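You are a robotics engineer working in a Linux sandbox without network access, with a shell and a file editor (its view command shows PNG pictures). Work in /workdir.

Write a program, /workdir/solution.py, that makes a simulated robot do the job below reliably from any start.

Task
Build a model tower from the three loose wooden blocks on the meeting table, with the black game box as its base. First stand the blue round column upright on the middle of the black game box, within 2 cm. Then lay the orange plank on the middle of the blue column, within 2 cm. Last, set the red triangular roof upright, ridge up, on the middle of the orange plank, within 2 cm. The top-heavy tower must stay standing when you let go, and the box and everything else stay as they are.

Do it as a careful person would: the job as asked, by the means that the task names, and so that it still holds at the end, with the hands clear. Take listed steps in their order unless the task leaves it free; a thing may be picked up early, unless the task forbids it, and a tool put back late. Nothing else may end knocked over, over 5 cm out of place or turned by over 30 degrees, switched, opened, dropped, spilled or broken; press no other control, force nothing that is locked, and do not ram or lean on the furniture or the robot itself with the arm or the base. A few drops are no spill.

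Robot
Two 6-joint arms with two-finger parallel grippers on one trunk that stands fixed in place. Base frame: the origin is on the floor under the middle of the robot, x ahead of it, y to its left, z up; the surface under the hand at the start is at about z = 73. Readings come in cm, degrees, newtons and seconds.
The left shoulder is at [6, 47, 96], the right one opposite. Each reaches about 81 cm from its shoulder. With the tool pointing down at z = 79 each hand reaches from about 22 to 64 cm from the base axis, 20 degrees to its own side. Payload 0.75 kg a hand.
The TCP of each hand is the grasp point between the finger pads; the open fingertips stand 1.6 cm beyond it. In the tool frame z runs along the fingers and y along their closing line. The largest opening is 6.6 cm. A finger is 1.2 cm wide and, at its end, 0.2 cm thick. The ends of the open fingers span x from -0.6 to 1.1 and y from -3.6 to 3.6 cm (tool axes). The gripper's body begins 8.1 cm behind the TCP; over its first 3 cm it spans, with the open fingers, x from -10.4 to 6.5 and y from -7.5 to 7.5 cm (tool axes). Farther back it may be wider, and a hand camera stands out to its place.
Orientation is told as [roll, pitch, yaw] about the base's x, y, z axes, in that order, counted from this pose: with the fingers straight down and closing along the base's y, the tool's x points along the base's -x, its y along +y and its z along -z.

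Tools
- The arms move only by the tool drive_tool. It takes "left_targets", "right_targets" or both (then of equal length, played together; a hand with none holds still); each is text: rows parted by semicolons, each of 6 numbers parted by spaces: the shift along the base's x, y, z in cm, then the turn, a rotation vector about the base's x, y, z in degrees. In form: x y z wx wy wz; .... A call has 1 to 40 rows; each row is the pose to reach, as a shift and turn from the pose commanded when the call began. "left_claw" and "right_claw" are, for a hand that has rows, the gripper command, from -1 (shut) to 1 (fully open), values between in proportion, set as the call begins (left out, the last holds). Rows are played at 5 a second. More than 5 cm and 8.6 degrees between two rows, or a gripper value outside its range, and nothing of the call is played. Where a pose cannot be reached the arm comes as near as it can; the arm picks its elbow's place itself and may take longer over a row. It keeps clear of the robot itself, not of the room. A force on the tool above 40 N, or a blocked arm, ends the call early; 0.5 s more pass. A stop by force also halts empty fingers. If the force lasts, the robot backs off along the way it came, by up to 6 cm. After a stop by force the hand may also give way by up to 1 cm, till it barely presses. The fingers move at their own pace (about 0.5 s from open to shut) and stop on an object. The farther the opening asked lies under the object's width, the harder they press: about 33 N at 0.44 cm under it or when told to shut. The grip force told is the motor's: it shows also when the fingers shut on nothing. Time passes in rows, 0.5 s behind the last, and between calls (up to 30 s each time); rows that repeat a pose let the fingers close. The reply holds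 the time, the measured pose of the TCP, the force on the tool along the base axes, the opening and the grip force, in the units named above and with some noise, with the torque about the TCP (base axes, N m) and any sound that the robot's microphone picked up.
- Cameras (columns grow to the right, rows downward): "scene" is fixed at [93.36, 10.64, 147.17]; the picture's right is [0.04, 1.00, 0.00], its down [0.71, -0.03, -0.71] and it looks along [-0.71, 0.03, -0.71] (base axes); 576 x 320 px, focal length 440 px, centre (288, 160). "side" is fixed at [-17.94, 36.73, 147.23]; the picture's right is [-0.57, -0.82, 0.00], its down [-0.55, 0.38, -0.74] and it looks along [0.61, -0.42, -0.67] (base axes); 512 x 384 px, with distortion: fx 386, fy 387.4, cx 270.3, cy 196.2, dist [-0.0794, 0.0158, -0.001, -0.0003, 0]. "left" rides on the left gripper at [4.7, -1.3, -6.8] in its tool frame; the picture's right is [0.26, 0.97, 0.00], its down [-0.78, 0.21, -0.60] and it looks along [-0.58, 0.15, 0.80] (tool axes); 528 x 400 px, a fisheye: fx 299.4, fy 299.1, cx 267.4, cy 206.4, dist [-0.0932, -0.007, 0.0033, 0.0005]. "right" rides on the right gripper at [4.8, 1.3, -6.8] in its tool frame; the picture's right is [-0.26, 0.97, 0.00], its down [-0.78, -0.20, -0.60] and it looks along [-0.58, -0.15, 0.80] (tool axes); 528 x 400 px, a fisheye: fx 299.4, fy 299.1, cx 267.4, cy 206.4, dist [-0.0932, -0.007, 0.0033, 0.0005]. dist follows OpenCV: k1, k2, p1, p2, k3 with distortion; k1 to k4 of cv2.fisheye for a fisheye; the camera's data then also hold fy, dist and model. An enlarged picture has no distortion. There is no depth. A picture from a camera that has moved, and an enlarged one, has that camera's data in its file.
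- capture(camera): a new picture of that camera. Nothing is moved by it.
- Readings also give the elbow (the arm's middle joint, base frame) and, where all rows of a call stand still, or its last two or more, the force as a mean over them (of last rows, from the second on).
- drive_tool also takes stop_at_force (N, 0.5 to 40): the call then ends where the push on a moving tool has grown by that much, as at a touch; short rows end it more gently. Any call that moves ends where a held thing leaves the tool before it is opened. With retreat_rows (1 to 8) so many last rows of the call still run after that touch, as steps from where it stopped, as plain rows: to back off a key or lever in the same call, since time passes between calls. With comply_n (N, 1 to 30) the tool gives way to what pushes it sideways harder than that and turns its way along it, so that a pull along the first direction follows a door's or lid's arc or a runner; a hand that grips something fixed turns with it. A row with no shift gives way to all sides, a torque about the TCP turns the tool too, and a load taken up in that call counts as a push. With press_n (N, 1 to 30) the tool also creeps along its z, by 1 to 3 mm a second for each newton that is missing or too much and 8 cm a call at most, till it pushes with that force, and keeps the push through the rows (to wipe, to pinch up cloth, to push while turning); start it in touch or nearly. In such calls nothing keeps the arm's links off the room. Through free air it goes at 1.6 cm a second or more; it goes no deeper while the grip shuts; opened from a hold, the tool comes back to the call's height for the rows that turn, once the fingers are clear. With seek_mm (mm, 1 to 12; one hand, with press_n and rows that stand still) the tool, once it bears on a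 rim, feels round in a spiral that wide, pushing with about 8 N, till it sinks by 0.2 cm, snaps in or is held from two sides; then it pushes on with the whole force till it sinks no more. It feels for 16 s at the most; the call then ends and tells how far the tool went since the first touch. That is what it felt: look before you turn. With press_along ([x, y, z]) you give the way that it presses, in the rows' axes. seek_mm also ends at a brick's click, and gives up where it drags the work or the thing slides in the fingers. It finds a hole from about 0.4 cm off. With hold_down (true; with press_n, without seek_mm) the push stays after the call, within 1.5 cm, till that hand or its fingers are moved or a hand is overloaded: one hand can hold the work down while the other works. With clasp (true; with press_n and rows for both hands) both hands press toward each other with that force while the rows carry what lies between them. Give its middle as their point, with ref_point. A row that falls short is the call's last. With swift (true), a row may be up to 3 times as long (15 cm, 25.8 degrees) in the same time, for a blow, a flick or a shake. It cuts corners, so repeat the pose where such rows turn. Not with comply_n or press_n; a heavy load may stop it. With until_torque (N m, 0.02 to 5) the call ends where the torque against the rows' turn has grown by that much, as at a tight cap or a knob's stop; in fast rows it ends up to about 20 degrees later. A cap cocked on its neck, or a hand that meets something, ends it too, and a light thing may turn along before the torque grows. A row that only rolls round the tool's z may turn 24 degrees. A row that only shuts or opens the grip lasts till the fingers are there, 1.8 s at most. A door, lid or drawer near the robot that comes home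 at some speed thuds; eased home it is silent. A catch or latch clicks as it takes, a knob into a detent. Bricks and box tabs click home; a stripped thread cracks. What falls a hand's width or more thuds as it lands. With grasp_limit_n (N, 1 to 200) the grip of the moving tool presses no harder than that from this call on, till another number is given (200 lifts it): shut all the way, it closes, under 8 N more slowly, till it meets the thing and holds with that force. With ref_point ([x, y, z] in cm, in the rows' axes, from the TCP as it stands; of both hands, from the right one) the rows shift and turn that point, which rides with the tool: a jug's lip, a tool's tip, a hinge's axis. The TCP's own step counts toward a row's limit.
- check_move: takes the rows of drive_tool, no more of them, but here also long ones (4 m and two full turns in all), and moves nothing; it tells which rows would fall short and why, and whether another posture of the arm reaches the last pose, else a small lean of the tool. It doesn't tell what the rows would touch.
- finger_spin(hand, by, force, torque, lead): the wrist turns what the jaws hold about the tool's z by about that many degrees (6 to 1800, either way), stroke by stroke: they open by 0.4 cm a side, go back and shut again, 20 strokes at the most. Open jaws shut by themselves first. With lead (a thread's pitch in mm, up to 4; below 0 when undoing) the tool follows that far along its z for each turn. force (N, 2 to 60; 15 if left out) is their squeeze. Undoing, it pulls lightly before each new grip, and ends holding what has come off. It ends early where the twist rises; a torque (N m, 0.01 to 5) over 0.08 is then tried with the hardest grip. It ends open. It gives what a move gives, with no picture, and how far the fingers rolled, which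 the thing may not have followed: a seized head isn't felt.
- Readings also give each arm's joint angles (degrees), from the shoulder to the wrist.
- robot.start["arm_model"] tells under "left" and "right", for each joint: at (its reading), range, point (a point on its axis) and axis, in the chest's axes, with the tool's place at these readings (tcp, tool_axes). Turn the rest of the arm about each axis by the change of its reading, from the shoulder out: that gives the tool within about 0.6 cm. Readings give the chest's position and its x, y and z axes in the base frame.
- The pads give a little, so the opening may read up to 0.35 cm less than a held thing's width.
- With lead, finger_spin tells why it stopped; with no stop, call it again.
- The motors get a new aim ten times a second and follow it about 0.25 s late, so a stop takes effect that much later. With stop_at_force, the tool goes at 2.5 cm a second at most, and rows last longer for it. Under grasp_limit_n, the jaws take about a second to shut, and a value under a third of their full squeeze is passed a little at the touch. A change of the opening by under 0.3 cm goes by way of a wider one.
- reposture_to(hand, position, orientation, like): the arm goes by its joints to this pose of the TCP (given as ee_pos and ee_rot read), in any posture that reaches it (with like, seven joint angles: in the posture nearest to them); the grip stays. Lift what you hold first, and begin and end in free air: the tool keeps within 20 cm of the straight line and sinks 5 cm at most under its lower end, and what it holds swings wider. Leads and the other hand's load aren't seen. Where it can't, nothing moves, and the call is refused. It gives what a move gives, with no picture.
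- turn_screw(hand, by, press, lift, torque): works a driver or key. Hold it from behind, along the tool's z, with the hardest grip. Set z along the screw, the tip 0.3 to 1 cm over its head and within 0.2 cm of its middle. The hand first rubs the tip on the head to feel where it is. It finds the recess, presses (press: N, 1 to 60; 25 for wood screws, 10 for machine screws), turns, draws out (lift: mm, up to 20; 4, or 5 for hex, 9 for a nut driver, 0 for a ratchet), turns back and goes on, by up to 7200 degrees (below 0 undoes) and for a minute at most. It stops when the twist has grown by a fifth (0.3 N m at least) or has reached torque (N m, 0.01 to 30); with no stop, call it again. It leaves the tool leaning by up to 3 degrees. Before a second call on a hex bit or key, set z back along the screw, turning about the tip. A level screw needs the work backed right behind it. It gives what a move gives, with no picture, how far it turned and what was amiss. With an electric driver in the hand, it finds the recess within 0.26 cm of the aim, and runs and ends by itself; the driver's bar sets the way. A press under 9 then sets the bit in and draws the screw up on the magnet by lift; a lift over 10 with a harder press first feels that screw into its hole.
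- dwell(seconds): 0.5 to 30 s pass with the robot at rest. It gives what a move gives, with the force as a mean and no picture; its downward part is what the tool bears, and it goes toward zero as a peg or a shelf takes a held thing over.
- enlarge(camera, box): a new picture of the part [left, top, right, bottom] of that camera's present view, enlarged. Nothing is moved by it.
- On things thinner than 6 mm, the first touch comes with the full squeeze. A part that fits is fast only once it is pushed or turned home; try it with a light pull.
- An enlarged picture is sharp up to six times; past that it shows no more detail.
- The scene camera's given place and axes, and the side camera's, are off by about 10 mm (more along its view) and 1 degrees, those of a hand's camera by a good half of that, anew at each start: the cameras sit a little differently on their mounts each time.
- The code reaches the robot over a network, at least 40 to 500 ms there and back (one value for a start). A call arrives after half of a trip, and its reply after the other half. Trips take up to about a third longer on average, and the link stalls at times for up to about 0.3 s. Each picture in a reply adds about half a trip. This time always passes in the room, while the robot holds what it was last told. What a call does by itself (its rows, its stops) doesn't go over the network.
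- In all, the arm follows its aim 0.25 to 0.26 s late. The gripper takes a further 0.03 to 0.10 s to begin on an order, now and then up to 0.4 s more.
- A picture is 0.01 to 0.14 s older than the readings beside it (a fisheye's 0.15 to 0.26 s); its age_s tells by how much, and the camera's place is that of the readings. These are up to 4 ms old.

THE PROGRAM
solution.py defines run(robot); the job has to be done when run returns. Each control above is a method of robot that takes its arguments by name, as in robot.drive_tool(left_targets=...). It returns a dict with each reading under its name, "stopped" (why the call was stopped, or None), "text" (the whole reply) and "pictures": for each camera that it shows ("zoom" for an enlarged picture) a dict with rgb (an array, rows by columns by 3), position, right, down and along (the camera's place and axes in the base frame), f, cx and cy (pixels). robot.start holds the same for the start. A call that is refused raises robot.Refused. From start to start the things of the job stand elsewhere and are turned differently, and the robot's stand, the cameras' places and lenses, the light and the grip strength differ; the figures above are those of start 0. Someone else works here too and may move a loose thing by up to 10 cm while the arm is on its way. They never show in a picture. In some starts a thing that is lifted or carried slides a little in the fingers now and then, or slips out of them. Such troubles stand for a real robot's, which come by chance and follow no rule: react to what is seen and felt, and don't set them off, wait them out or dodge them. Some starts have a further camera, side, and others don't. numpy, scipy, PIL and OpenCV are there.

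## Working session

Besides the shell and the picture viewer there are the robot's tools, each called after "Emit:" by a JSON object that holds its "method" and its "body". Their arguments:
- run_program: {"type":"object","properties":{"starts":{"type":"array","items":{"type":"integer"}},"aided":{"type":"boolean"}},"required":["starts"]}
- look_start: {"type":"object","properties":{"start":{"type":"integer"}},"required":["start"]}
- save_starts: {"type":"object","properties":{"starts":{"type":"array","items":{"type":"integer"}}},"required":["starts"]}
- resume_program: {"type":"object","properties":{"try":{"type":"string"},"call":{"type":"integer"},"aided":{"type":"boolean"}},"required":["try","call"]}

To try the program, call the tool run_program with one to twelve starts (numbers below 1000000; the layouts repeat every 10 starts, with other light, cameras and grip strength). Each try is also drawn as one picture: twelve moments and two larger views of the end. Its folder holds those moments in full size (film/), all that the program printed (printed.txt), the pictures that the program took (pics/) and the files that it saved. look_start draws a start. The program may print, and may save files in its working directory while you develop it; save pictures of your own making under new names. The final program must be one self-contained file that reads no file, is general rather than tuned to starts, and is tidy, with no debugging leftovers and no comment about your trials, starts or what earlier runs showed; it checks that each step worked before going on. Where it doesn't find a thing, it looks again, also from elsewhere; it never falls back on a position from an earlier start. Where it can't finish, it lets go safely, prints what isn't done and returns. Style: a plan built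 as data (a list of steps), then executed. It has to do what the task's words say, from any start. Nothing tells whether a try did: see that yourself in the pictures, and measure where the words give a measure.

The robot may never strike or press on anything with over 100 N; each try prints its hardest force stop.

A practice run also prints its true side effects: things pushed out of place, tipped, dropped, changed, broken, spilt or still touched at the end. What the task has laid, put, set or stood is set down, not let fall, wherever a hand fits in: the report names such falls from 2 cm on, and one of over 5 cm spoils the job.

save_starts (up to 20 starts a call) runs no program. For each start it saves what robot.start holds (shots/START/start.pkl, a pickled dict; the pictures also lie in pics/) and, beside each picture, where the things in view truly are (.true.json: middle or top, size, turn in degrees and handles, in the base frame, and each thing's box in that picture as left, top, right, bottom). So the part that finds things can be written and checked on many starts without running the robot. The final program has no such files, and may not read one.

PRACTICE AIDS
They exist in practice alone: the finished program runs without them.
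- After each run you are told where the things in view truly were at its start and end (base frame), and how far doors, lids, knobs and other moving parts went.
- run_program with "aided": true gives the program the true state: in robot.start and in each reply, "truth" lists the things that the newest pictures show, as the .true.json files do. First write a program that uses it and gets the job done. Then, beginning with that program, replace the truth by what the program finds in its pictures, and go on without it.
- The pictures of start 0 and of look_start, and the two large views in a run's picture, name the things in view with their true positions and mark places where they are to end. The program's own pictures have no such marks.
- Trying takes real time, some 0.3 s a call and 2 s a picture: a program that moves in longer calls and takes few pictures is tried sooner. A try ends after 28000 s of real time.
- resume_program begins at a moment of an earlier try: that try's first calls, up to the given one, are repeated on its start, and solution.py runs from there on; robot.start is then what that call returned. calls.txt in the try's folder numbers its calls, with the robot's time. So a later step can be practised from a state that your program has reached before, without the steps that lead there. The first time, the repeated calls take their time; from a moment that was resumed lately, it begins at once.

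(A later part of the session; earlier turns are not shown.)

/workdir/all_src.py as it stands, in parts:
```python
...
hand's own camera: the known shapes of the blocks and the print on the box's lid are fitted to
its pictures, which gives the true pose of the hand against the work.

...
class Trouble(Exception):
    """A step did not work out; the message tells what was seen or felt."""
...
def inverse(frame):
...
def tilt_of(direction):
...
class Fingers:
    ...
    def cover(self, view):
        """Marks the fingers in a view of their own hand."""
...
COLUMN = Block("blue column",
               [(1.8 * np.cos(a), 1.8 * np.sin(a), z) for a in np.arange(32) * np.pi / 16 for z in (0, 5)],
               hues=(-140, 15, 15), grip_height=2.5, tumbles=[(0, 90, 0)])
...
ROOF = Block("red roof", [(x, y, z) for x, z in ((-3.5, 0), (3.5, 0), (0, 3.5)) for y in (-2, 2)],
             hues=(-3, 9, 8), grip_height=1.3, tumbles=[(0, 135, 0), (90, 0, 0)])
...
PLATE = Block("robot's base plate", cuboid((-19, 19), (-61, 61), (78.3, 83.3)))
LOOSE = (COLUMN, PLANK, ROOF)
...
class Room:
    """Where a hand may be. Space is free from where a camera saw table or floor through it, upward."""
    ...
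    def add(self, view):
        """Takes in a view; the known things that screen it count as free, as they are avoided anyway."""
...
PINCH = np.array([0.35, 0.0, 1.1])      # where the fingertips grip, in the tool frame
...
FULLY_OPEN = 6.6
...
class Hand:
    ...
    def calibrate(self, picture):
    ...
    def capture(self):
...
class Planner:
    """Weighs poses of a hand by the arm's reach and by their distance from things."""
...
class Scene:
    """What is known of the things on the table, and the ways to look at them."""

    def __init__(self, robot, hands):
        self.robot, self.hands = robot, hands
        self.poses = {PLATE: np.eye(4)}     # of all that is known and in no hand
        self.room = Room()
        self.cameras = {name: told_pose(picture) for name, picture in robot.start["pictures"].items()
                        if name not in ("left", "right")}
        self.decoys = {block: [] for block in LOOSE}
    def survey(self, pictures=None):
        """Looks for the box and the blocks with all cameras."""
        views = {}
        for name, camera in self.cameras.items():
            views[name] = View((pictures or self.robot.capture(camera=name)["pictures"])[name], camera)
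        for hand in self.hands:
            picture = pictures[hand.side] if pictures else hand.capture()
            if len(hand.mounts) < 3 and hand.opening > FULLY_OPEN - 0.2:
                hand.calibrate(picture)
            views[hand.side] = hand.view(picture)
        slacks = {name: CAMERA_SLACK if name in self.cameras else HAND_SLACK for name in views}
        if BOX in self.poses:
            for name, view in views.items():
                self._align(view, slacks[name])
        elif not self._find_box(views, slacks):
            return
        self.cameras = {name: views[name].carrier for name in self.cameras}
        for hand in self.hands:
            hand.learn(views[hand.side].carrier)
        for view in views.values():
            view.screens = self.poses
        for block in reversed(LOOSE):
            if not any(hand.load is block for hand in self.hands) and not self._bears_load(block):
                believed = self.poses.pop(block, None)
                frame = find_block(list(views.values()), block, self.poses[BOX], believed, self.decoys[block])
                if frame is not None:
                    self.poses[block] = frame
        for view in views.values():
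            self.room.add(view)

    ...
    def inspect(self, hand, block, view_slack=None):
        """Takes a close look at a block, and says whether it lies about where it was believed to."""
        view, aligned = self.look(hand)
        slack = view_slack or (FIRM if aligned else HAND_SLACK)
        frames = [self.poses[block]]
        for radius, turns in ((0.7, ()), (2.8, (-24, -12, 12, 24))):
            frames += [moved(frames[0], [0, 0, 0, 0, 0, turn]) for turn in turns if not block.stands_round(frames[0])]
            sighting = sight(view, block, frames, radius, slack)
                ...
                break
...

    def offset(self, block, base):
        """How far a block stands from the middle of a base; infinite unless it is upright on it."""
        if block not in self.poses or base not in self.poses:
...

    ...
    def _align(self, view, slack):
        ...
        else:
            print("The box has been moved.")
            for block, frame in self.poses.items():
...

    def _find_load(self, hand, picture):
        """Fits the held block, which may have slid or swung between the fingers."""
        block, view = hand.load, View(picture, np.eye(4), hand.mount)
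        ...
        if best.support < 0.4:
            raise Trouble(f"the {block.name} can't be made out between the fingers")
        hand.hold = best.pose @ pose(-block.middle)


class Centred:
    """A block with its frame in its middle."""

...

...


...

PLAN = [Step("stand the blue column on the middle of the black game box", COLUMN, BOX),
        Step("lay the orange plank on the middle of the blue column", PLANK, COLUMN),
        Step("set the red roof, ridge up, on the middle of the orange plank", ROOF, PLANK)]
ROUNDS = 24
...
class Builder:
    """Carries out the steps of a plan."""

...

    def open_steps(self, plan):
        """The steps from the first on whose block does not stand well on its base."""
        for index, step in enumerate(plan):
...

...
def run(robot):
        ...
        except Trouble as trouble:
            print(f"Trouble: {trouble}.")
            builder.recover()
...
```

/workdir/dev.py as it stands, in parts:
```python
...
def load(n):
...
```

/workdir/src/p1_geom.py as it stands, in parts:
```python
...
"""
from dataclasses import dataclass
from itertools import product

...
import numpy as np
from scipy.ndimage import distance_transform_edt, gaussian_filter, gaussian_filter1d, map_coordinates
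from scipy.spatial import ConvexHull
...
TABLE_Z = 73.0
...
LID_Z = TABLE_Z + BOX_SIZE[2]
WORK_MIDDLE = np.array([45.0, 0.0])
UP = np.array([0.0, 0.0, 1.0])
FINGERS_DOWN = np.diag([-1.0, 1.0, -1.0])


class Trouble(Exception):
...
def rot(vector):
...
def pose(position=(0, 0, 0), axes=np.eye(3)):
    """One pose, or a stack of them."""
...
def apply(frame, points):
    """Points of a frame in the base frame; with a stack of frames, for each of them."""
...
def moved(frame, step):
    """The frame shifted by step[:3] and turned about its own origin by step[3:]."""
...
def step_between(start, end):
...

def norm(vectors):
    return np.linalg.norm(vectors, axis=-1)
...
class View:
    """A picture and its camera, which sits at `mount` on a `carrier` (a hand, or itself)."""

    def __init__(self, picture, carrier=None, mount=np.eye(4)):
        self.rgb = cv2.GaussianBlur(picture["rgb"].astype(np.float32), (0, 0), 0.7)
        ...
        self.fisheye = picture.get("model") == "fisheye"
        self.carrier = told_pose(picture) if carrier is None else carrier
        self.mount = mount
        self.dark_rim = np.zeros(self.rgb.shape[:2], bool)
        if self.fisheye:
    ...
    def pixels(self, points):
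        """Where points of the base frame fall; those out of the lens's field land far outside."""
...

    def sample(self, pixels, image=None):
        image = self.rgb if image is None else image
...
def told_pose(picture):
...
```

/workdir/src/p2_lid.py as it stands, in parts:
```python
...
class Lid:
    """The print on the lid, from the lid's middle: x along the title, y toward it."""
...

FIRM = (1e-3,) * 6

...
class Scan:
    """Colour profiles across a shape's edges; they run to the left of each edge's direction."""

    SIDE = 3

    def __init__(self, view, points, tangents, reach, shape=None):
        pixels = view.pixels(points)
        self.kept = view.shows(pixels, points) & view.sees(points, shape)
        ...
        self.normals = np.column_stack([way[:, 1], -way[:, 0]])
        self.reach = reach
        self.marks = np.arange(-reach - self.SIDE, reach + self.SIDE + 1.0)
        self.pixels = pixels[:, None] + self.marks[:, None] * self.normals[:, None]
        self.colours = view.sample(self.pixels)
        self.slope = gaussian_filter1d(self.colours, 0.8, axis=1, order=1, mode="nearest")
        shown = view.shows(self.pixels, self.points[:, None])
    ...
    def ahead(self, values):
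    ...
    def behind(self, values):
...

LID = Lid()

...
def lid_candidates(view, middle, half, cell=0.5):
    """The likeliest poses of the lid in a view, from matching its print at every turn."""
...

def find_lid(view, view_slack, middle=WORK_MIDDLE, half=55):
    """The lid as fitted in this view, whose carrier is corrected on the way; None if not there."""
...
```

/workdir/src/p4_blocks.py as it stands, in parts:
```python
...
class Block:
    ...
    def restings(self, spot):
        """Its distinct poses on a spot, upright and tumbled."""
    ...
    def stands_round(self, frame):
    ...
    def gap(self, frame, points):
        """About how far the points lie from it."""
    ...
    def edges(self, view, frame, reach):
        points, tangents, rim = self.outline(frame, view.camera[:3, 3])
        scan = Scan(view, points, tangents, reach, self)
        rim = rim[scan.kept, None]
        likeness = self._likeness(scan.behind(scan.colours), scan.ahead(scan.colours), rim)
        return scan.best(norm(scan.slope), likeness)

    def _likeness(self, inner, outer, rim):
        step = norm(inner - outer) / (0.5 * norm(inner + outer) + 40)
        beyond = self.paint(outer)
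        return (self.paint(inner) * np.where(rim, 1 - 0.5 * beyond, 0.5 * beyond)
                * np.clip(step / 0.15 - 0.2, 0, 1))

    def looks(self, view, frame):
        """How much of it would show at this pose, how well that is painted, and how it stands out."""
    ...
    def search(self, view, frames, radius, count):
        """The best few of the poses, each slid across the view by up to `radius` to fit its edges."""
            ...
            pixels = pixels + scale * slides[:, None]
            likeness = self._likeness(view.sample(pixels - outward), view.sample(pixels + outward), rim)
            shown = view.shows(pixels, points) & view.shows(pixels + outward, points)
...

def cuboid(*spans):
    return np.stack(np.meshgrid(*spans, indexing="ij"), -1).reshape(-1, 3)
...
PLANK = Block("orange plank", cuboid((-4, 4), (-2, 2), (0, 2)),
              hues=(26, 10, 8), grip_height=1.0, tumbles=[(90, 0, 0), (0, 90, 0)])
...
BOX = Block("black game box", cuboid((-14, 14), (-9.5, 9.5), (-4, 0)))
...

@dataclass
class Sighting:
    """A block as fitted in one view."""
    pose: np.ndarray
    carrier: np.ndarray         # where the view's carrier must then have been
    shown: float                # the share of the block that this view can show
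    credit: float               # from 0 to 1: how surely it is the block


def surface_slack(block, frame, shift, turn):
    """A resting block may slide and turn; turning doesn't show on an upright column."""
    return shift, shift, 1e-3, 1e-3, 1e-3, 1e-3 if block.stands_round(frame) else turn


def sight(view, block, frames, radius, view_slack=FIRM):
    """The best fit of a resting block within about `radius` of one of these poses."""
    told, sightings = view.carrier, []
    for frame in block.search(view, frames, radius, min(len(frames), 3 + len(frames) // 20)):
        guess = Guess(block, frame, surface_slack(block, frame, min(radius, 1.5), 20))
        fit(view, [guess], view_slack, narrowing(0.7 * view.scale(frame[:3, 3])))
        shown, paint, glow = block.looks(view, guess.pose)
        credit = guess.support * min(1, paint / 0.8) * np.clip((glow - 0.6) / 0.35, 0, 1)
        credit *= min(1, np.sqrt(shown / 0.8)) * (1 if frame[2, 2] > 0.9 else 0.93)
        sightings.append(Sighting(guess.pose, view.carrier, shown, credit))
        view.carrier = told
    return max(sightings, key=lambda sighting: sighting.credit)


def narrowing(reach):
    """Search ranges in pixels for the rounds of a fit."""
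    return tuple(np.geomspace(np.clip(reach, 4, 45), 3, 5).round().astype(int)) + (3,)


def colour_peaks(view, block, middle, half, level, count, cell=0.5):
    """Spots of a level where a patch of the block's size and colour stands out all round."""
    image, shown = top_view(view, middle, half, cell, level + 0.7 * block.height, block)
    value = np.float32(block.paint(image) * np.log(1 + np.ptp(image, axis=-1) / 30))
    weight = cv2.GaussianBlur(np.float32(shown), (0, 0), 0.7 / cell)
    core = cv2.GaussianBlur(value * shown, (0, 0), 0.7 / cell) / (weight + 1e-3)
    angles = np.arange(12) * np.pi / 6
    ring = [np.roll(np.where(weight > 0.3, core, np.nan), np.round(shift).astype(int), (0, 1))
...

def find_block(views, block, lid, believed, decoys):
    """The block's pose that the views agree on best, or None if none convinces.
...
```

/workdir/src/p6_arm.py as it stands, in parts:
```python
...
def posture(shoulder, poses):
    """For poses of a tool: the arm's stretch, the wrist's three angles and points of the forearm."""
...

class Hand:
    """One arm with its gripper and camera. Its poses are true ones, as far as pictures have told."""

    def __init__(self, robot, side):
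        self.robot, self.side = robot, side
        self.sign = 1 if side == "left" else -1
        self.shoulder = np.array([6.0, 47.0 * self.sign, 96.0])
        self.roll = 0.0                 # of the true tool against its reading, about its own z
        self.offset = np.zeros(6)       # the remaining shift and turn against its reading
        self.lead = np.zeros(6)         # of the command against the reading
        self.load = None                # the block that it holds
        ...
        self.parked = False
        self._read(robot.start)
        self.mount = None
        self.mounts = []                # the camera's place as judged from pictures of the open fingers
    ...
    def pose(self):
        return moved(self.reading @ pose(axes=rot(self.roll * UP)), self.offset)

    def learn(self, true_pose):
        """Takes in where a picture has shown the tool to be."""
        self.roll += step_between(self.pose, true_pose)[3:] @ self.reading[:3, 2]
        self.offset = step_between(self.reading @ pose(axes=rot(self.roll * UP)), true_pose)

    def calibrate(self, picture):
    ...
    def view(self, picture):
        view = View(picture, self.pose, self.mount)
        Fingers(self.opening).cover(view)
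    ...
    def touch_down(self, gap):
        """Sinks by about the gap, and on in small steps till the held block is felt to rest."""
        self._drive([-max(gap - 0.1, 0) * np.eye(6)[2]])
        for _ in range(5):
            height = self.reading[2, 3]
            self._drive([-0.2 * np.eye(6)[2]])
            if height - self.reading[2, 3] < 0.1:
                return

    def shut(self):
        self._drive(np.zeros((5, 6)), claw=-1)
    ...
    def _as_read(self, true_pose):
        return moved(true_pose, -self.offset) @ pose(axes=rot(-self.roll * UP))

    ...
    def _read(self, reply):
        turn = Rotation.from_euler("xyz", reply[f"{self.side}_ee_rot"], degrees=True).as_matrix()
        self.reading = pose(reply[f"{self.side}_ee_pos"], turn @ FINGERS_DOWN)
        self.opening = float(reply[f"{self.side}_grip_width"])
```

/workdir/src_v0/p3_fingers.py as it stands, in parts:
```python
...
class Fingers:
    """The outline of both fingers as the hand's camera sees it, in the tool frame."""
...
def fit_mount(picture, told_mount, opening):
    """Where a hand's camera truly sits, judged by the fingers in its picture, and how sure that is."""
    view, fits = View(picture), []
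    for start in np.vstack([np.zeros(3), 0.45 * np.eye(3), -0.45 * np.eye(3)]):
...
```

View /workdir/view/a.png

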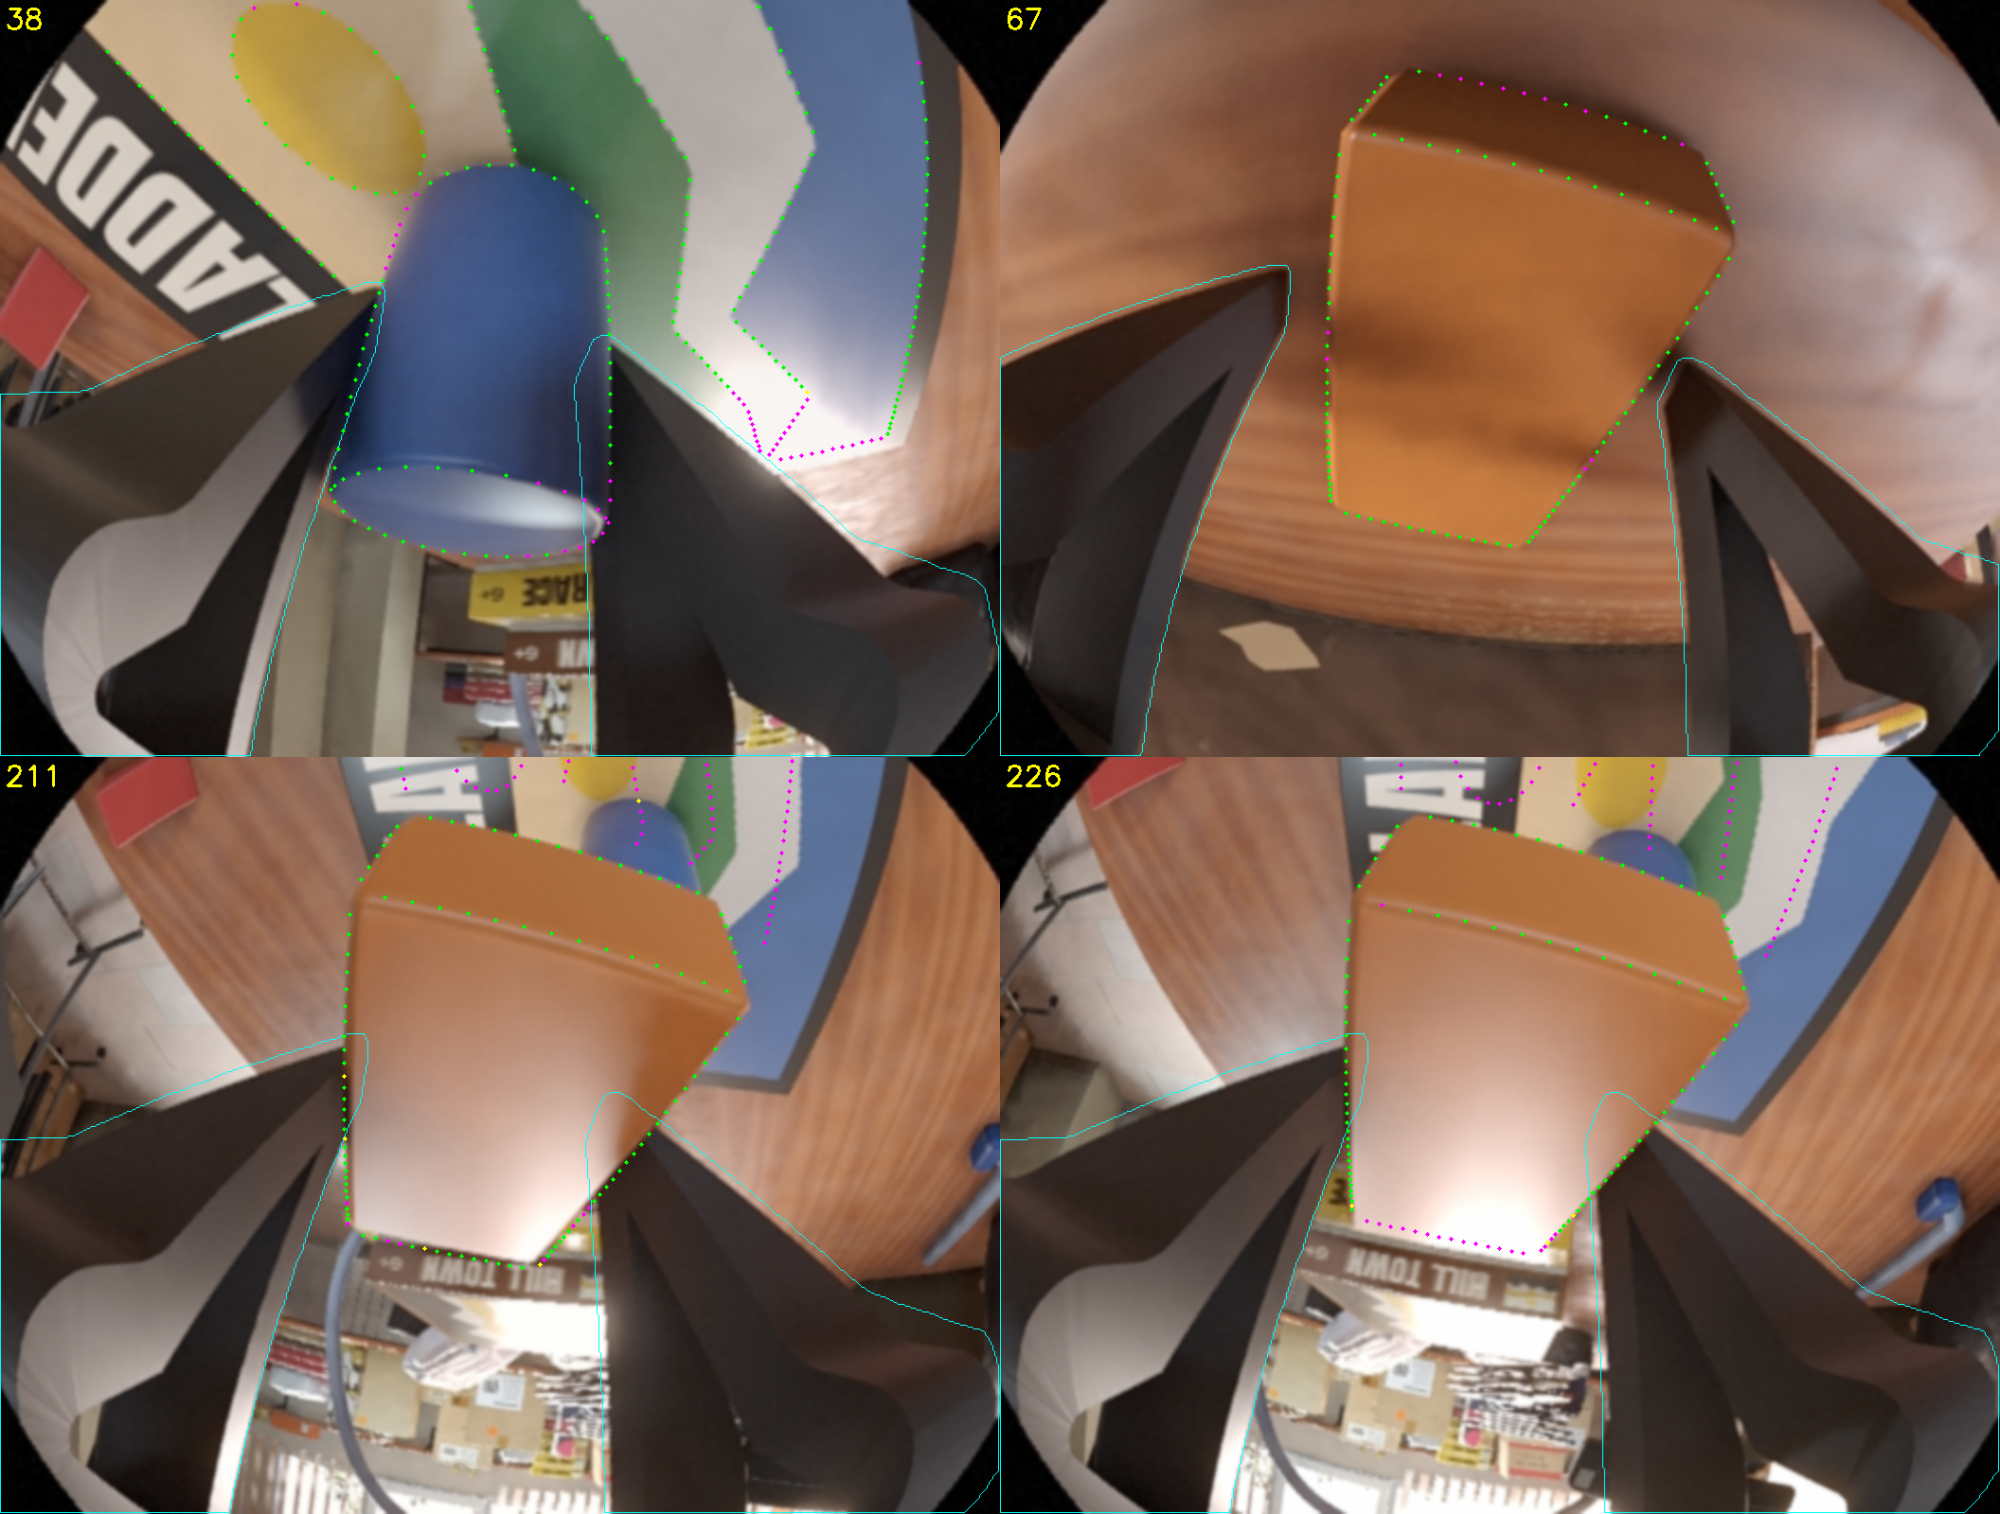

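```bash
cd /workdir && rm -rf src_v1 && cp -r src src_v1 && python - <<'E'
import re
def sub(path, old, new, count=1):
    s=open(path).read(); assert s.count(old)>=1, (path, old); assert count!=1 or s.count(old)==1,(path,old,s.count(old)); open(path,'w').write(s.replace(old,new))
p='src/p1_geom.py'
sub(p,'from dataclasses import dataclass\n','from copy import copy\nfrom dataclasses import dataclass\n')
sub(p,'from scipy.ndimage','from scipy.linalg import block_diag\nfrom scipy.ndimage')
sub(p,'''def norm(vectors):''','''def doubt_of(slack):
    """The covariance of a pose that may be off by about this shift and turn."""
    return np.diag(np.square(slack))


def norm(vectors):''')
sub(p,'''FINGERS_DOWN = np.diag([-1.0, 1.0, -1.0])
''','''FINGERS_DOWN = np.diag([-1.0, 1.0, -1.0])
FIRM = (1e-3,) * 6                      # the slack of a pose that is taken as known
''')
sub(p,'''    def __init__(self, picture, carrier=None, mount=np.eye(4)):''','''    def __init__(self, picture, carrier, doubt=doubt_of(FIRM), mount=np.eye(4)):''')
sub(p,'''        self.carrier = told_pose(picture) if carrier is None else carrier
        self.mount = mount
''','''        self.carrier, self.doubt, self.mount = carrier, doubt, mount
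''')
sub(p,'''    def sample(self, pixels, image=None):''','''    def play(self, point):
        """By how many pixels a point may be off, given the doubt about the camera's place."""
        shift, turn = np.sqrt(np.diag(self.doubt).reshape(2, 3).mean(1))
        return shift * self.scale(point) + np.radians(turn) * self.focal[0]

    def sample(self, pixels, image=None):''')

p='src/p2_lid.py'
s=open(p).read()
a=s.index('FIRM = (1e-3,) * 6'); b=s.index('@dataclass\nclass Edges')
s=s[:a]+s[b:]
s=s.replace('''    SIDE = 3

    def __init__(self, view, points, tangents, reach, shape=None):
''','''    def __init__(self, view, points, tangents, reach, shape=None, side=3):
        """Edges are sought within `reach` pixels, and the colours beside them `side` pixels off."""
''')
s=s.replace('''        self.reach = reach
        self.marks = np.arange(-reach - self.SIDE, reach + self.SIDE + 1.0)''','''        self.reach, self.side = reach, side
        self.marks = np.arange(-reach - side, reach + side + 1.0)''')
s=s.replace("gaussian_filter1d(self.colours, 0.8, axis=1, order=1, mode=\"nearest\")","gaussian_filter1d(self.colours, 0.8, axis=1, order=1, mode=\"nearest\") * side / 3")
s=s.replace('self.SIDE','self.side')
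a=s.index('@dataclass\nclass Guess'); b=s.index('LID = Lid()')
s=s[:a]+'''@dataclass
class Fit:
    """A shape as fitted to a view."""
    view: View                  # at its corrected place
    pose: np.ndarray
    doubt: np.ndarray           # about that pose
    found: int                  # the number of the shape's edge points that were found
    sought: int                 # the number of those in view

    @property
    def support(self):
        return self.found / max(1, self.sought)


def fit(view, shape, frame, slack, reaches, start=None):
    """Moves a shape within its slack, and the view's carrier within its doubt, till the edges agree.

    The carrier sets out from `start`, if that is given.
    """
    priors = view.carrier, frame
    firmness = np.linalg.inv(block_diag(view.doubt, doubt_of(slack)))
    view = copy(view)
    view.carrier = view.carrier if start is None else start
    for reach in reaches:
        edges = shape.edges(view, frame, reach)
        here = view.pixels(edges.points)
        pull = np.column_stack([np.sum((view.pixels(edges.points + 0.01 * axis) - here) * edges.normals, -1)
                                for axis in np.eye(3)]) / 0.01
        jacobian = np.hstack([-pull, -np.radians(np.cross(edges.points - view.carrier[:3, 3], pull)),
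                              pull, np.radians(np.cross(edges.points - frame[:3, 3], pull))])
        drift = np.r_[step_between(priors[0], view.carrier), step_between(priors[1], frame)]
        step = np.zeros(12)
        for scale in np.geomspace(0.7 * reach, max(0.7, 0.12 * reach), 6):
            trust = edges.weights / (1 + ((edges.offsets - jacobian @ step) / scale) ** 2) ** 1.5
            weighted = jacobian.T * trust / (3.0 ** 2 * max(1, scale))
            doubt = np.linalg.inv(weighted @ jacobian + firmness)
            step = doubt @ (weighted @ edges.offsets - firmness @ drift)
        view.carrier, frame = moved(view.carrier, step[:6]), moved(frame, step[6:])
    view.doubt = doubt[:6, :6]
    edges = shape.edges(view, frame, 4)
    near = abs(edges.offsets) < np.maximum(1.5, 0.09 * view.scale(edges.points))
    return Fit(view, frame, doubt[6:, 6:], int(np.sum(near & (edges.weights > 0.15))), len(near))


def narrowing(reach, rounds=5):
    """Search ranges in pixels for the rounds of a fit."""
    return (*np.geomspace(np.clip(reach, 4, 45), 3, rounds).round().astype(int), 3)


'''+s[b:]
a=s.index('def find_lid')
s=s[:a]+'''def find_lid(view, believed):
    """The lid as fitted in a view, where it is believed to be or anywhere else; None if not there."""
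    def poses():
        if believed is not None:
            yield believed
        yield from lid_candidates(view, WORK_MIDDLE, 55)

    for frame in poses():
        lid = fit(view, LID, frame, (3, 3, 1e-3, 1e-3, 1e-3, 8), narrowing(16))
        if lid.found >= 100 and lid.support >= 0.5:
            return lid
    return None


def align(view, lid, start=None):
    """The view at the place that the lid's print tells; None if too little of that is made out."""
    reaches = narrowing(max(8, 2.5 * view.play(lid[:3, 3])), 7)
    for shift in (0, 0), (2, 0), (-2, 0), (0, 2), (0, -2):
        result = fit(view, LID, lid, FIRM, reaches, moved(view.carrier if start is None else start, shift))
        step = step_between(view.carrier, result.view.carrier)
        likely = start is not None or step @ np.linalg.solve(view.doubt + doubt_of([0.25] * 6), step) < 6 ** 2
        if likely and result.found >= 25 and result.support >= 0.55:
            return result.view
    return None


'''
open(p,'w').write(s)

p='src/p3_fingers.py'
s=open(p).read()
a=s.index('    view, fits = View(picture), []')
s=s[:a]+'''    view = View(picture, told_mount, doubt_of((0.6, 0.6, 0.6, 0.4, 0.4, 0.4)))
    fits = [fit(view, Fingers(opening), np.eye(4), FIRM, narrowing(30, 6), moved(told_mount, shift))
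            for shift in np.vstack([np.zeros(3), 0.45 * np.eye(3), -0.45 * np.eye(3)])]
    best = max(fits, key=lambda result: result.support)
    return best.view.carrier, best.support


'''
open(p,'w').write(s)

p='src/p4_blocks.py'
sub(p,'''        scan = Scan(view, points, tangents, reach, self)
        rim = rim[scan.kept, None]
        likeness = self._likeness(scan.behind(scan.colours), scan.ahead(scan.colours), rim)
        return scan.best(norm(scan.slope), likeness)

    def _likeness(self, inner, outer, rim):
        step = norm(inner - outer) / (0.5 * norm(inner + outer) + 40)
        beyond = self.paint(outer)
        return (self.paint(inner) * np.where(rim, 1 - 0.5 * beyond, 0.5 * beyond)
                * np.clip(step / 0.15 - 0.2, 0, 1))
''','''        scale = view.scale(apply(frame, self.middle))
        scan = Scan(view, points, tangents, reach, self, int(np.clip(0.22 * scale, 3, 8)))
        inner, outer = scan.behind(scan.colours), scan.ahead(scan.colours)
        return scan.best(norm(scan.slope), self._likeness(inner, outer, rim[scan.kept, None], scale))

    def _likeness(self, inner, outer, rim, scale):
        """How much the colours on both sides fit an edge; from near, glare may hide the paint."""
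        step = norm(inner - outer) / (0.5 * norm(inner + outer) + 40)
        glare = 0.4 * nearness(scale) * np.clip((inner.min(-1) - 130) / 50, 0, 1)
        beyond = self.paint(outer)
        return (np.maximum(self.paint(inner), glare) * np.where(rim, 1 - 0.5 * beyond, 0.5 * beyond)
                * np.clip(step / 0.15 - 0.2, 0, 1))
''')
sub(p,'''            likeness = self._likeness(view.sample(pixels - outward), view.sample(pixels + outward), rim)''',
'''            likeness = self._likeness(view.sample(pixels - outward), view.sample(pixels + outward), rim, scale)''')
sub(p,'''def cuboid(*spans):''','''def nearness(scale):
    """From 0 to 1: whether a block is so large in a picture that its outline alone tells it."""
    return np.clip((scale - 9) / 6, 0, 1)


def cuboid(*spans):''')
s=open(p).read()
a=s.index('@dataclass\nclass Sighting'); b=s.index('def colour_peaks')
s=s[:a]+'''@dataclass
class Sighting:
    """A block as fitted in one view."""
    view: View                  # at its corrected place
    pose: np.ndarray
    shown: float                # the share of the block that this view can show
    credit: float               # from 0 to 1: how surely it is the block


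def sight(view, block, frames, radius):
    """The best fit of a resting block within about `radius` of one of these poses."""
    sightings = []
    for frame in block.search(view, frames, radius, min(len(frames), 3 + len(frames) // 20)):
        shift, turn = min(radius, 1.5), 1e-3 if block.stands_round(frame) else 20
        scale = view.scale(apply(frame, block.middle))
        result = fit(view, block, frame, (shift, shift, 1e-3, 1e-3, 1e-3, turn), narrowing(0.7 * scale))
        shown, paint, glow = block.looks(result.view, result.pose)
        colour = min(1, paint / 0.8) * np.clip((glow - 0.6) / 0.35, 0, 1)
        colour = max(colour, nearness(scale) * min(1, paint / 0.4))
        credit = result.support * colour * min(1, np.sqrt(shown / 0.8)) * (1 if frame[2, 2] > 0.9 else 0.93)
        sightings.append(Sighting(result.view, result.pose, shown, credit))
    return max(sightings, key=lambda sighting: sighting.credit)


'''+s[b:]
a=s.index('def find_block')
s=s[:a]+'''def find_block(views, block, lid, top, believed, decoys):
    """The block's pose that the views agree on best, or None if none convinces.

    It is sought where it is believed to be, on the table, on the lid and on the `top` of the tower.
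    `decoys` are poses in which a close look has failed to find it.
    """
    def merit(frame):
        checks = [sight(view, block, [frame], 1.05) for view in views]
        votes = sum(max(check.credit - 0.45, -0.15 * check.shown) for check in checks)
        return votes * 0.3 ** sum(norm(frame[:3, 3] - decoy[:3, 3]) < 3 for decoy in decoys)

    rated = [] if believed is None else [(merit(believed) + 0.2, believed)]
    if rated and rated[0][0] > 0.8:
        return believed
    for view in views:
        spots = colour_peaks(view, block, WORK_MIDDLE, 45, TABLE_Z, 8 if block is PLANK else 4)
        spots = [spot for spot in spots if BOX.gap(lid, spot + UP) > 0] + top
        spots += [spot for spot in colour_peaks(view, block, lid[:3, 3], 20, LID_Z, 3)
                  if BOX.gap(lid, spot) < 1]
        sightings = [sight(view, block, block.restings(spot), 2.0) for spot in spots]
        sightings.sort(key=lambda sighting: -sighting.credit)
        rated += [(merit(sighting.pose) + 0.01 * sighting.credit, sighting.pose)
                  for sighting in sightings[:2] if sighting.credit > 0.45]
    score, frame = max(rated, key=lambda pair: pair[0], default=(0, None))
    return frame if score > 0.12 else None


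'''
open(p,'w').write(s)

p='src/p6_arm.py'
sub(p,'''class Hand:
    """One arm''','''class Errors:
    """How a tool lies against its reading: by a lasting part, and one that changes with the posture."""

    LASTING = (0.4, 0.4, 0.3, 0.6, 0.6, 4.0)    # a shift in the base's axes, a turn in the tool's
    PASSING = (0.45, 0.45, 0.4, 1.3, 1.3, 1.3)
    MEMORY = 40.0                               # the way over which the passing part is forgotten

    def __init__(self):
        self.values, self.covariance = np.zeros(12), doubt_of(self.LASTING + self.PASSING)

    def step(self, tool):
        return self._effect(tool) @ self.values

    def doubt(self, tool):
        return self._effect(tool) @ self.covariance @ self._effect(tool).T

    def learn(self, tool, correction, doubt):
        """Takes in a correction of the tool's pose, and the doubt that remains after it."""
        gain = self.covariance @ self._effect(tool).T @ np.linalg.inv(self.doubt(tool))
        self.values = self.values + gain @ correction
        self.covariance = self.covariance + gain @ (doubt - self.doubt(tool)) @ gain.T

    def fade(self, step):
        """Allows for a move of the tool."""
        kept = np.repeat([1, np.exp(-(0.5 + norm(step[:3]) + 0.3 * norm(step[3:])) / self.MEMORY)], 6)
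        self.values = kept * self.values
        self.covariance = np.outer(kept, kept) * self.covariance + (1 - kept ** 2) * doubt_of(self.PASSING * 2)

    @staticmethod
    def _effect(tool):
        return np.hstack([block_diag(np.eye(3), tool[:3, :3]), np.eye(6)])


class Hand:
    """One arm''')
sub(p,'''        self.roll = 0.0                 # of the true tool against its reading, about its own z
        self.offset = np.zeros(6)       # the remaining shift and turn against its reading
''','''        self.errors = Errors()
''')
sub(p,'''        self._read(robot.start)
''','''        self.reading = np.eye(4)
        self._read(robot.start)
''')
sub(p,'''        return moved(self.reading @ pose(axes=rot(self.roll * UP)), self.offset)

    def learn(self, true_pose):
        """Takes in where a picture has shown the tool to be."""
        self.roll += step_between(self.pose, true_pose)[3:] @ self.reading[:3, 2]
        self.offset = step_between(self.reading @ pose(axes=rot(self.roll * UP)), true_pose)
''','''        return moved(self.reading, self.errors.step(self.reading))

    @property
    def doubt(self):
        return self.errors.doubt(self.reading)

    def learn(self, view):
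        """Takes in where a view of its camera has shown the tool to be."""
        correction = step_between(self.reading, view.carrier) - self.errors.step(self.reading)
        self.errors.learn(self.reading, correction, view.doubt)
''')
sub(p,'View(picture, self.pose, self.mount)','View(picture, self.pose, self.doubt, self.mount)')
sub(p,'''        return moved(true_pose, -self.offset) @ pose(axes=rot(-self.roll * UP))''','''        return moved(true_pose, -self.errors.step(true_pose))''')
sub(p,'''        self.reading = pose(reply[f"{self.side}_ee_pos"], turn @ FINGERS_DOWN)
''','''        before, self.reading = self.reading, pose(reply[f"{self.side}_ee_pos"], turn @ FINGERS_DOWN)
        self.errors.fade(step_between(before, self.reading))
''')
sub(p,'''            if height - self.reading[2, 3] < 0.1:
                return
''','''            if height - self.reading[2, 3] < 0.1:
                return True
        return False
''')
sub(p,'"""Sinks by about the gap, and on in small steps till the held block is felt to rest."""','"""Sinks by about the gap and on in small steps; says whether the held block is felt to rest."""')
sub(p,'for _ in range(5):\n            height','for _ in range(7):\n            height')
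E
```

```text
(no output)
```

```bash
cd /workdir && cat > src/p8_job.py <<'E'
# ---------------------------------------------------------------- looking

CAMERA_SLACK = (0.7, 0.7, 0.7, 0.6, 0.6, 0.6)       # of a fixed camera's told place
FIT_SLACK = (0.15, 0.15, 0.15, 0.5, 0.5, 0.5)       # between fits of different things in one picture
HOLD_SLACK = np.array([0.8, 0.3, 0.8, 4.0, 15.0, 10.0])


class Scene:
    """What is known of the things on the table, and the ways to look at them."""

    def __init__(self, robot, hands):
        self.robot, self.hands = robot, hands
        self.poses = {PLATE: np.eye(4)}     # of all that is known and in no hand
        self.room = Room()
        self.cameras = {name: (told_pose(picture), doubt_of(CAMERA_SLACK))
                        for name, picture in robot.start["pictures"].items() if name not in ("left", "right")}
        self.decoys = {block: [] for block in LOOSE}

    def survey(self, pictures=None):
        """Looks for the box and the blocks with all cameras."""
        views = self._fixed_views(pictures)
        for hand in self.hands:
            picture = pictures[hand.side] if pictures else hand.capture()
            if len(hand.mounts) < 3 and hand.opening > FULLY_OPEN - 0.2:
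                hand.calibrate(picture)
            views[hand.side] = hand.view(picture, self.poses)
        self._locate_box(views)
        if BOX not in self.poses:
            return
        for hand in self.hands:
            hand.learn(views[hand.side])
        for view in views.values():
            view.doubt = doubt_of(FIRM)
        for block in reversed(LOOSE):
            if not any(hand.load is block for hand in self.hands) and not self.bears_load(block):
                believed = self.poses.pop(block, None)
                tops = [self.top_of(base) for base in (COLUMN, PLANK) if base in self.poses]
                frame = find_block(list(views.values()), block, self.poses[BOX], tops, believed,
                                   self.decoys[block])
                if frame is not None:
                    self.poses[block] = frame
        for view in views.values():
            self.room.add(view)

    def look(self, hand):
        """A view of a hand's camera, which also tells how the hand lies and how it holds its load."""
        picture = hand.capture()
        if hand.load:
            self._find_load(hand, picture)
        view = hand.view(picture, self.poses)
        in_view = len(LID.edges(view, self.poses[BOX], 3).points)
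        aligned = align(view, self.poses[BOX]) if in_view >= 30 else None
        if aligned is None and in_view >= 80:
            aligned = self._locate_box({**self._fixed_views(), hand.side: view})[hand.side]
        hand.learn(aligned or view)
        return aligned or view

    def inspect(self, hand, block):
        """Takes a close look at a block, and says whether it lies about where it was believed to."""
        view = self.look(hand)
        view.doubt = view.doubt + doubt_of(FIT_SLACK)
        believed = self.poses[block]
        sighting = sight(view, block, [believed], 0.7)
        if sighting.credit < 0.7:
            turns = [0] if block.stands_round(believed) else [0, -12, 12, -24, 24]
            wider = sight(view, block, [moved(believed, [0, 0, 0, 0, 0, turn]) for turn in turns], 2.8)
            sighting = max(sighting, wider, key=lambda each: each.credit)
        if sighting.credit < 0.45:
            return False
        self.poses[block] = sighting.pose
        hand.learn(sighting.view)
        return True

    def top_of(self, block):
        """The middle of a block's top."""
        frame = self.poses[block]
        return np.r_[apply(frame, block.middle)[:2], apply(frame, block.corners)[:, 2].max()]

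    def offset(self, block, base):
        """How far a block stands from the middle of a base; infinite unless it is upright on it."""
        if block not in self.poses or base not in self.poses:
            return np.inf
        miss = self.poses[block][:3, 3] - self.top_of(base)
        upright = tilt_of(self.poses[block][:3, 2]) < 10 and abs(miss[2]) < 0.5
        return norm(miss[:2]) if upright else np.inf

    def bears_load(self, block):
        return any(self.offset(other, block) < 3 for other in LOOSE)

    def _fixed_views(self, pictures=None):
        views = {name: View((pictures or self.robot.capture(camera=name)["pictures"])[name], *camera)
                 for name, camera in self.cameras.items()}
        for view in views.values():
            view.screens = self.poses
        return views

    def _locate_box(self, views):
        """Takes the box to be where the surest views show it, and corrects the views' places by it."""
        believed = self.poses.get(BOX)
        lids = {name: lid for name, view in views.items() if (lid := find_lid(view, believed))}
        if lids:
            first = next(iter(lids.values())).pose
            weights = [1 / np.trace(lid.doubt[:2, :2]) for lid in lids.values()]
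            seen = moved(first, np.average([step_between(first, lid.pose) for lid in lids.values()], 0, weights))
            if believed is None:
                self.poses[BOX] = seen
            elif norm(apply(seen, BOX.corners) - apply(believed, BOX.corners)).max() > 0.7 + 4 / sum(weights) ** 0.5:
                print("The box has been moved.")
                for block, frame in self.poses.items():
                    if block is not PLATE and frame[2, 3] > LID_Z - 0.5:
                        self.poses[block] = seen @ inverse(believed) @ frame
        for name, view in views.items() if BOX in self.poses else ():
            start = self.poses[BOX] @ inverse(lids[name].pose) @ lids[name].view.carrier if name in lids else None
            views[name] = align(view, self.poses[BOX], start) or view
        self.cameras = {name: (views[name].carrier, views[name].doubt) for name in self.cameras}
        return views

    def _find_load(self, hand, picture):
        """Fits the held block, which may have slid or swung between the fingers."""
        block, view = hand.load, View(picture, np.eye(4), mount=hand.mount)
        Fingers(hand.opening).cover(view)
        best = fit(view, Centred(block), hand.hold @ pose(block.middle), HOLD_SLACK / 8, narrowing(8))
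        for ahead, out, swing in sorted(product((0, -0.9, 0.9), (0, -0.9, 0.9), (0, -20, 20)), key=np.count_nonzero):
            start = pose(PINCH + [ahead, 0, out], rot([0, swing, 0])) @ pose(-PINCH) @ hand.hold
            other = fit(view, Centred(block), start @ pose(block.middle), HOLD_SLACK, narrowing(30, 6))
            best = other if other.support > best.support + 0.04 else best
            if best.support > 0.75:
                break
        if best.support < 0.4:
            raise Trouble(f"the {block.name} can't be made out between the fingers")
        hand.hold = best.pose @ pose(-block.middle)


class Centred:
    """A block with its frame in its middle."""

    def __init__(self, block):
        self.block = block

    def edges(self, view, frame, reach):
        return self.block.edges(view, frame @ pose(-self.block.middle), reach)


# ---------------------------------------------------------------- the job

@dataclass(frozen=True)
class Step:
    text: str
    block: Block
    base: Block


PLAN = [Step("stand the blue column on the middle of the black game box", COLUMN, BOX),
        Step("lay the orange plank on the middle of the blue column", PLANK, COLUMN),
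        Step("set the red roof, ridge up, on the middle of the orange plank", ROOF, PLANK)]
MOST_ACTIONS = 60
MOST_REPEATS = 5                        # of one and the same trouble
# where a hand looks from when a thing isn't found: fingertips, facing and lean, as for the left hand
LOOKOUTS = [((33, 20, 99), -25, 0), ((33, 14, 97), -70, -25), ((36, 26, 99), 15, -15), ((42, 14, 97), -20, 20)]


class Builder:
    """Carries out the steps of a plan."""

    def __init__(self, robot, plan):
        self.plan = plan
        self.hands = [Hand(robot, "left"), Hand(robot, "right")]
        self.scene = Scene(robot, self.hands)
        self.poses = self.scene.poses
        self.planner = Planner(self.hands, self.poses, self.scene.room)
        self.troubles = Counter()
        self.surveyed = True                # whether all was looked over since anything was handled
        self.scene.survey(robot.start["pictures"])

    def work(self):
        """Acts till all steps are seen to be done, or till it is of no more use."""
        for _ in range(MOST_ACTIONS):
            try:
                steps = self.open_steps()
                if not steps and self.surveyed:
                    return
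                self.act(steps[0] if steps else None)
            except Trouble as trouble:
                print(f"Trouble: {trouble}.")
                self.troubles[str(trouble)] += 1
                if self.troubles[str(trouble)] == MOST_REPEATS:
                    return
                self.planner.unrest = min(self.planner.unrest + 0.7, 2.1)
                self.shaken = True

    def open_steps(self):
        """The steps from the first on whose block does not stand well on its base."""
        for index, step in enumerate(self.plan):
            if self.scene.offset(step.block, step.base) > (1.8 if self.scene.bears_load(step.block) else 1.0):
                return self.plan[index:]
        return []
E
echo
```

```text
(no output)
```

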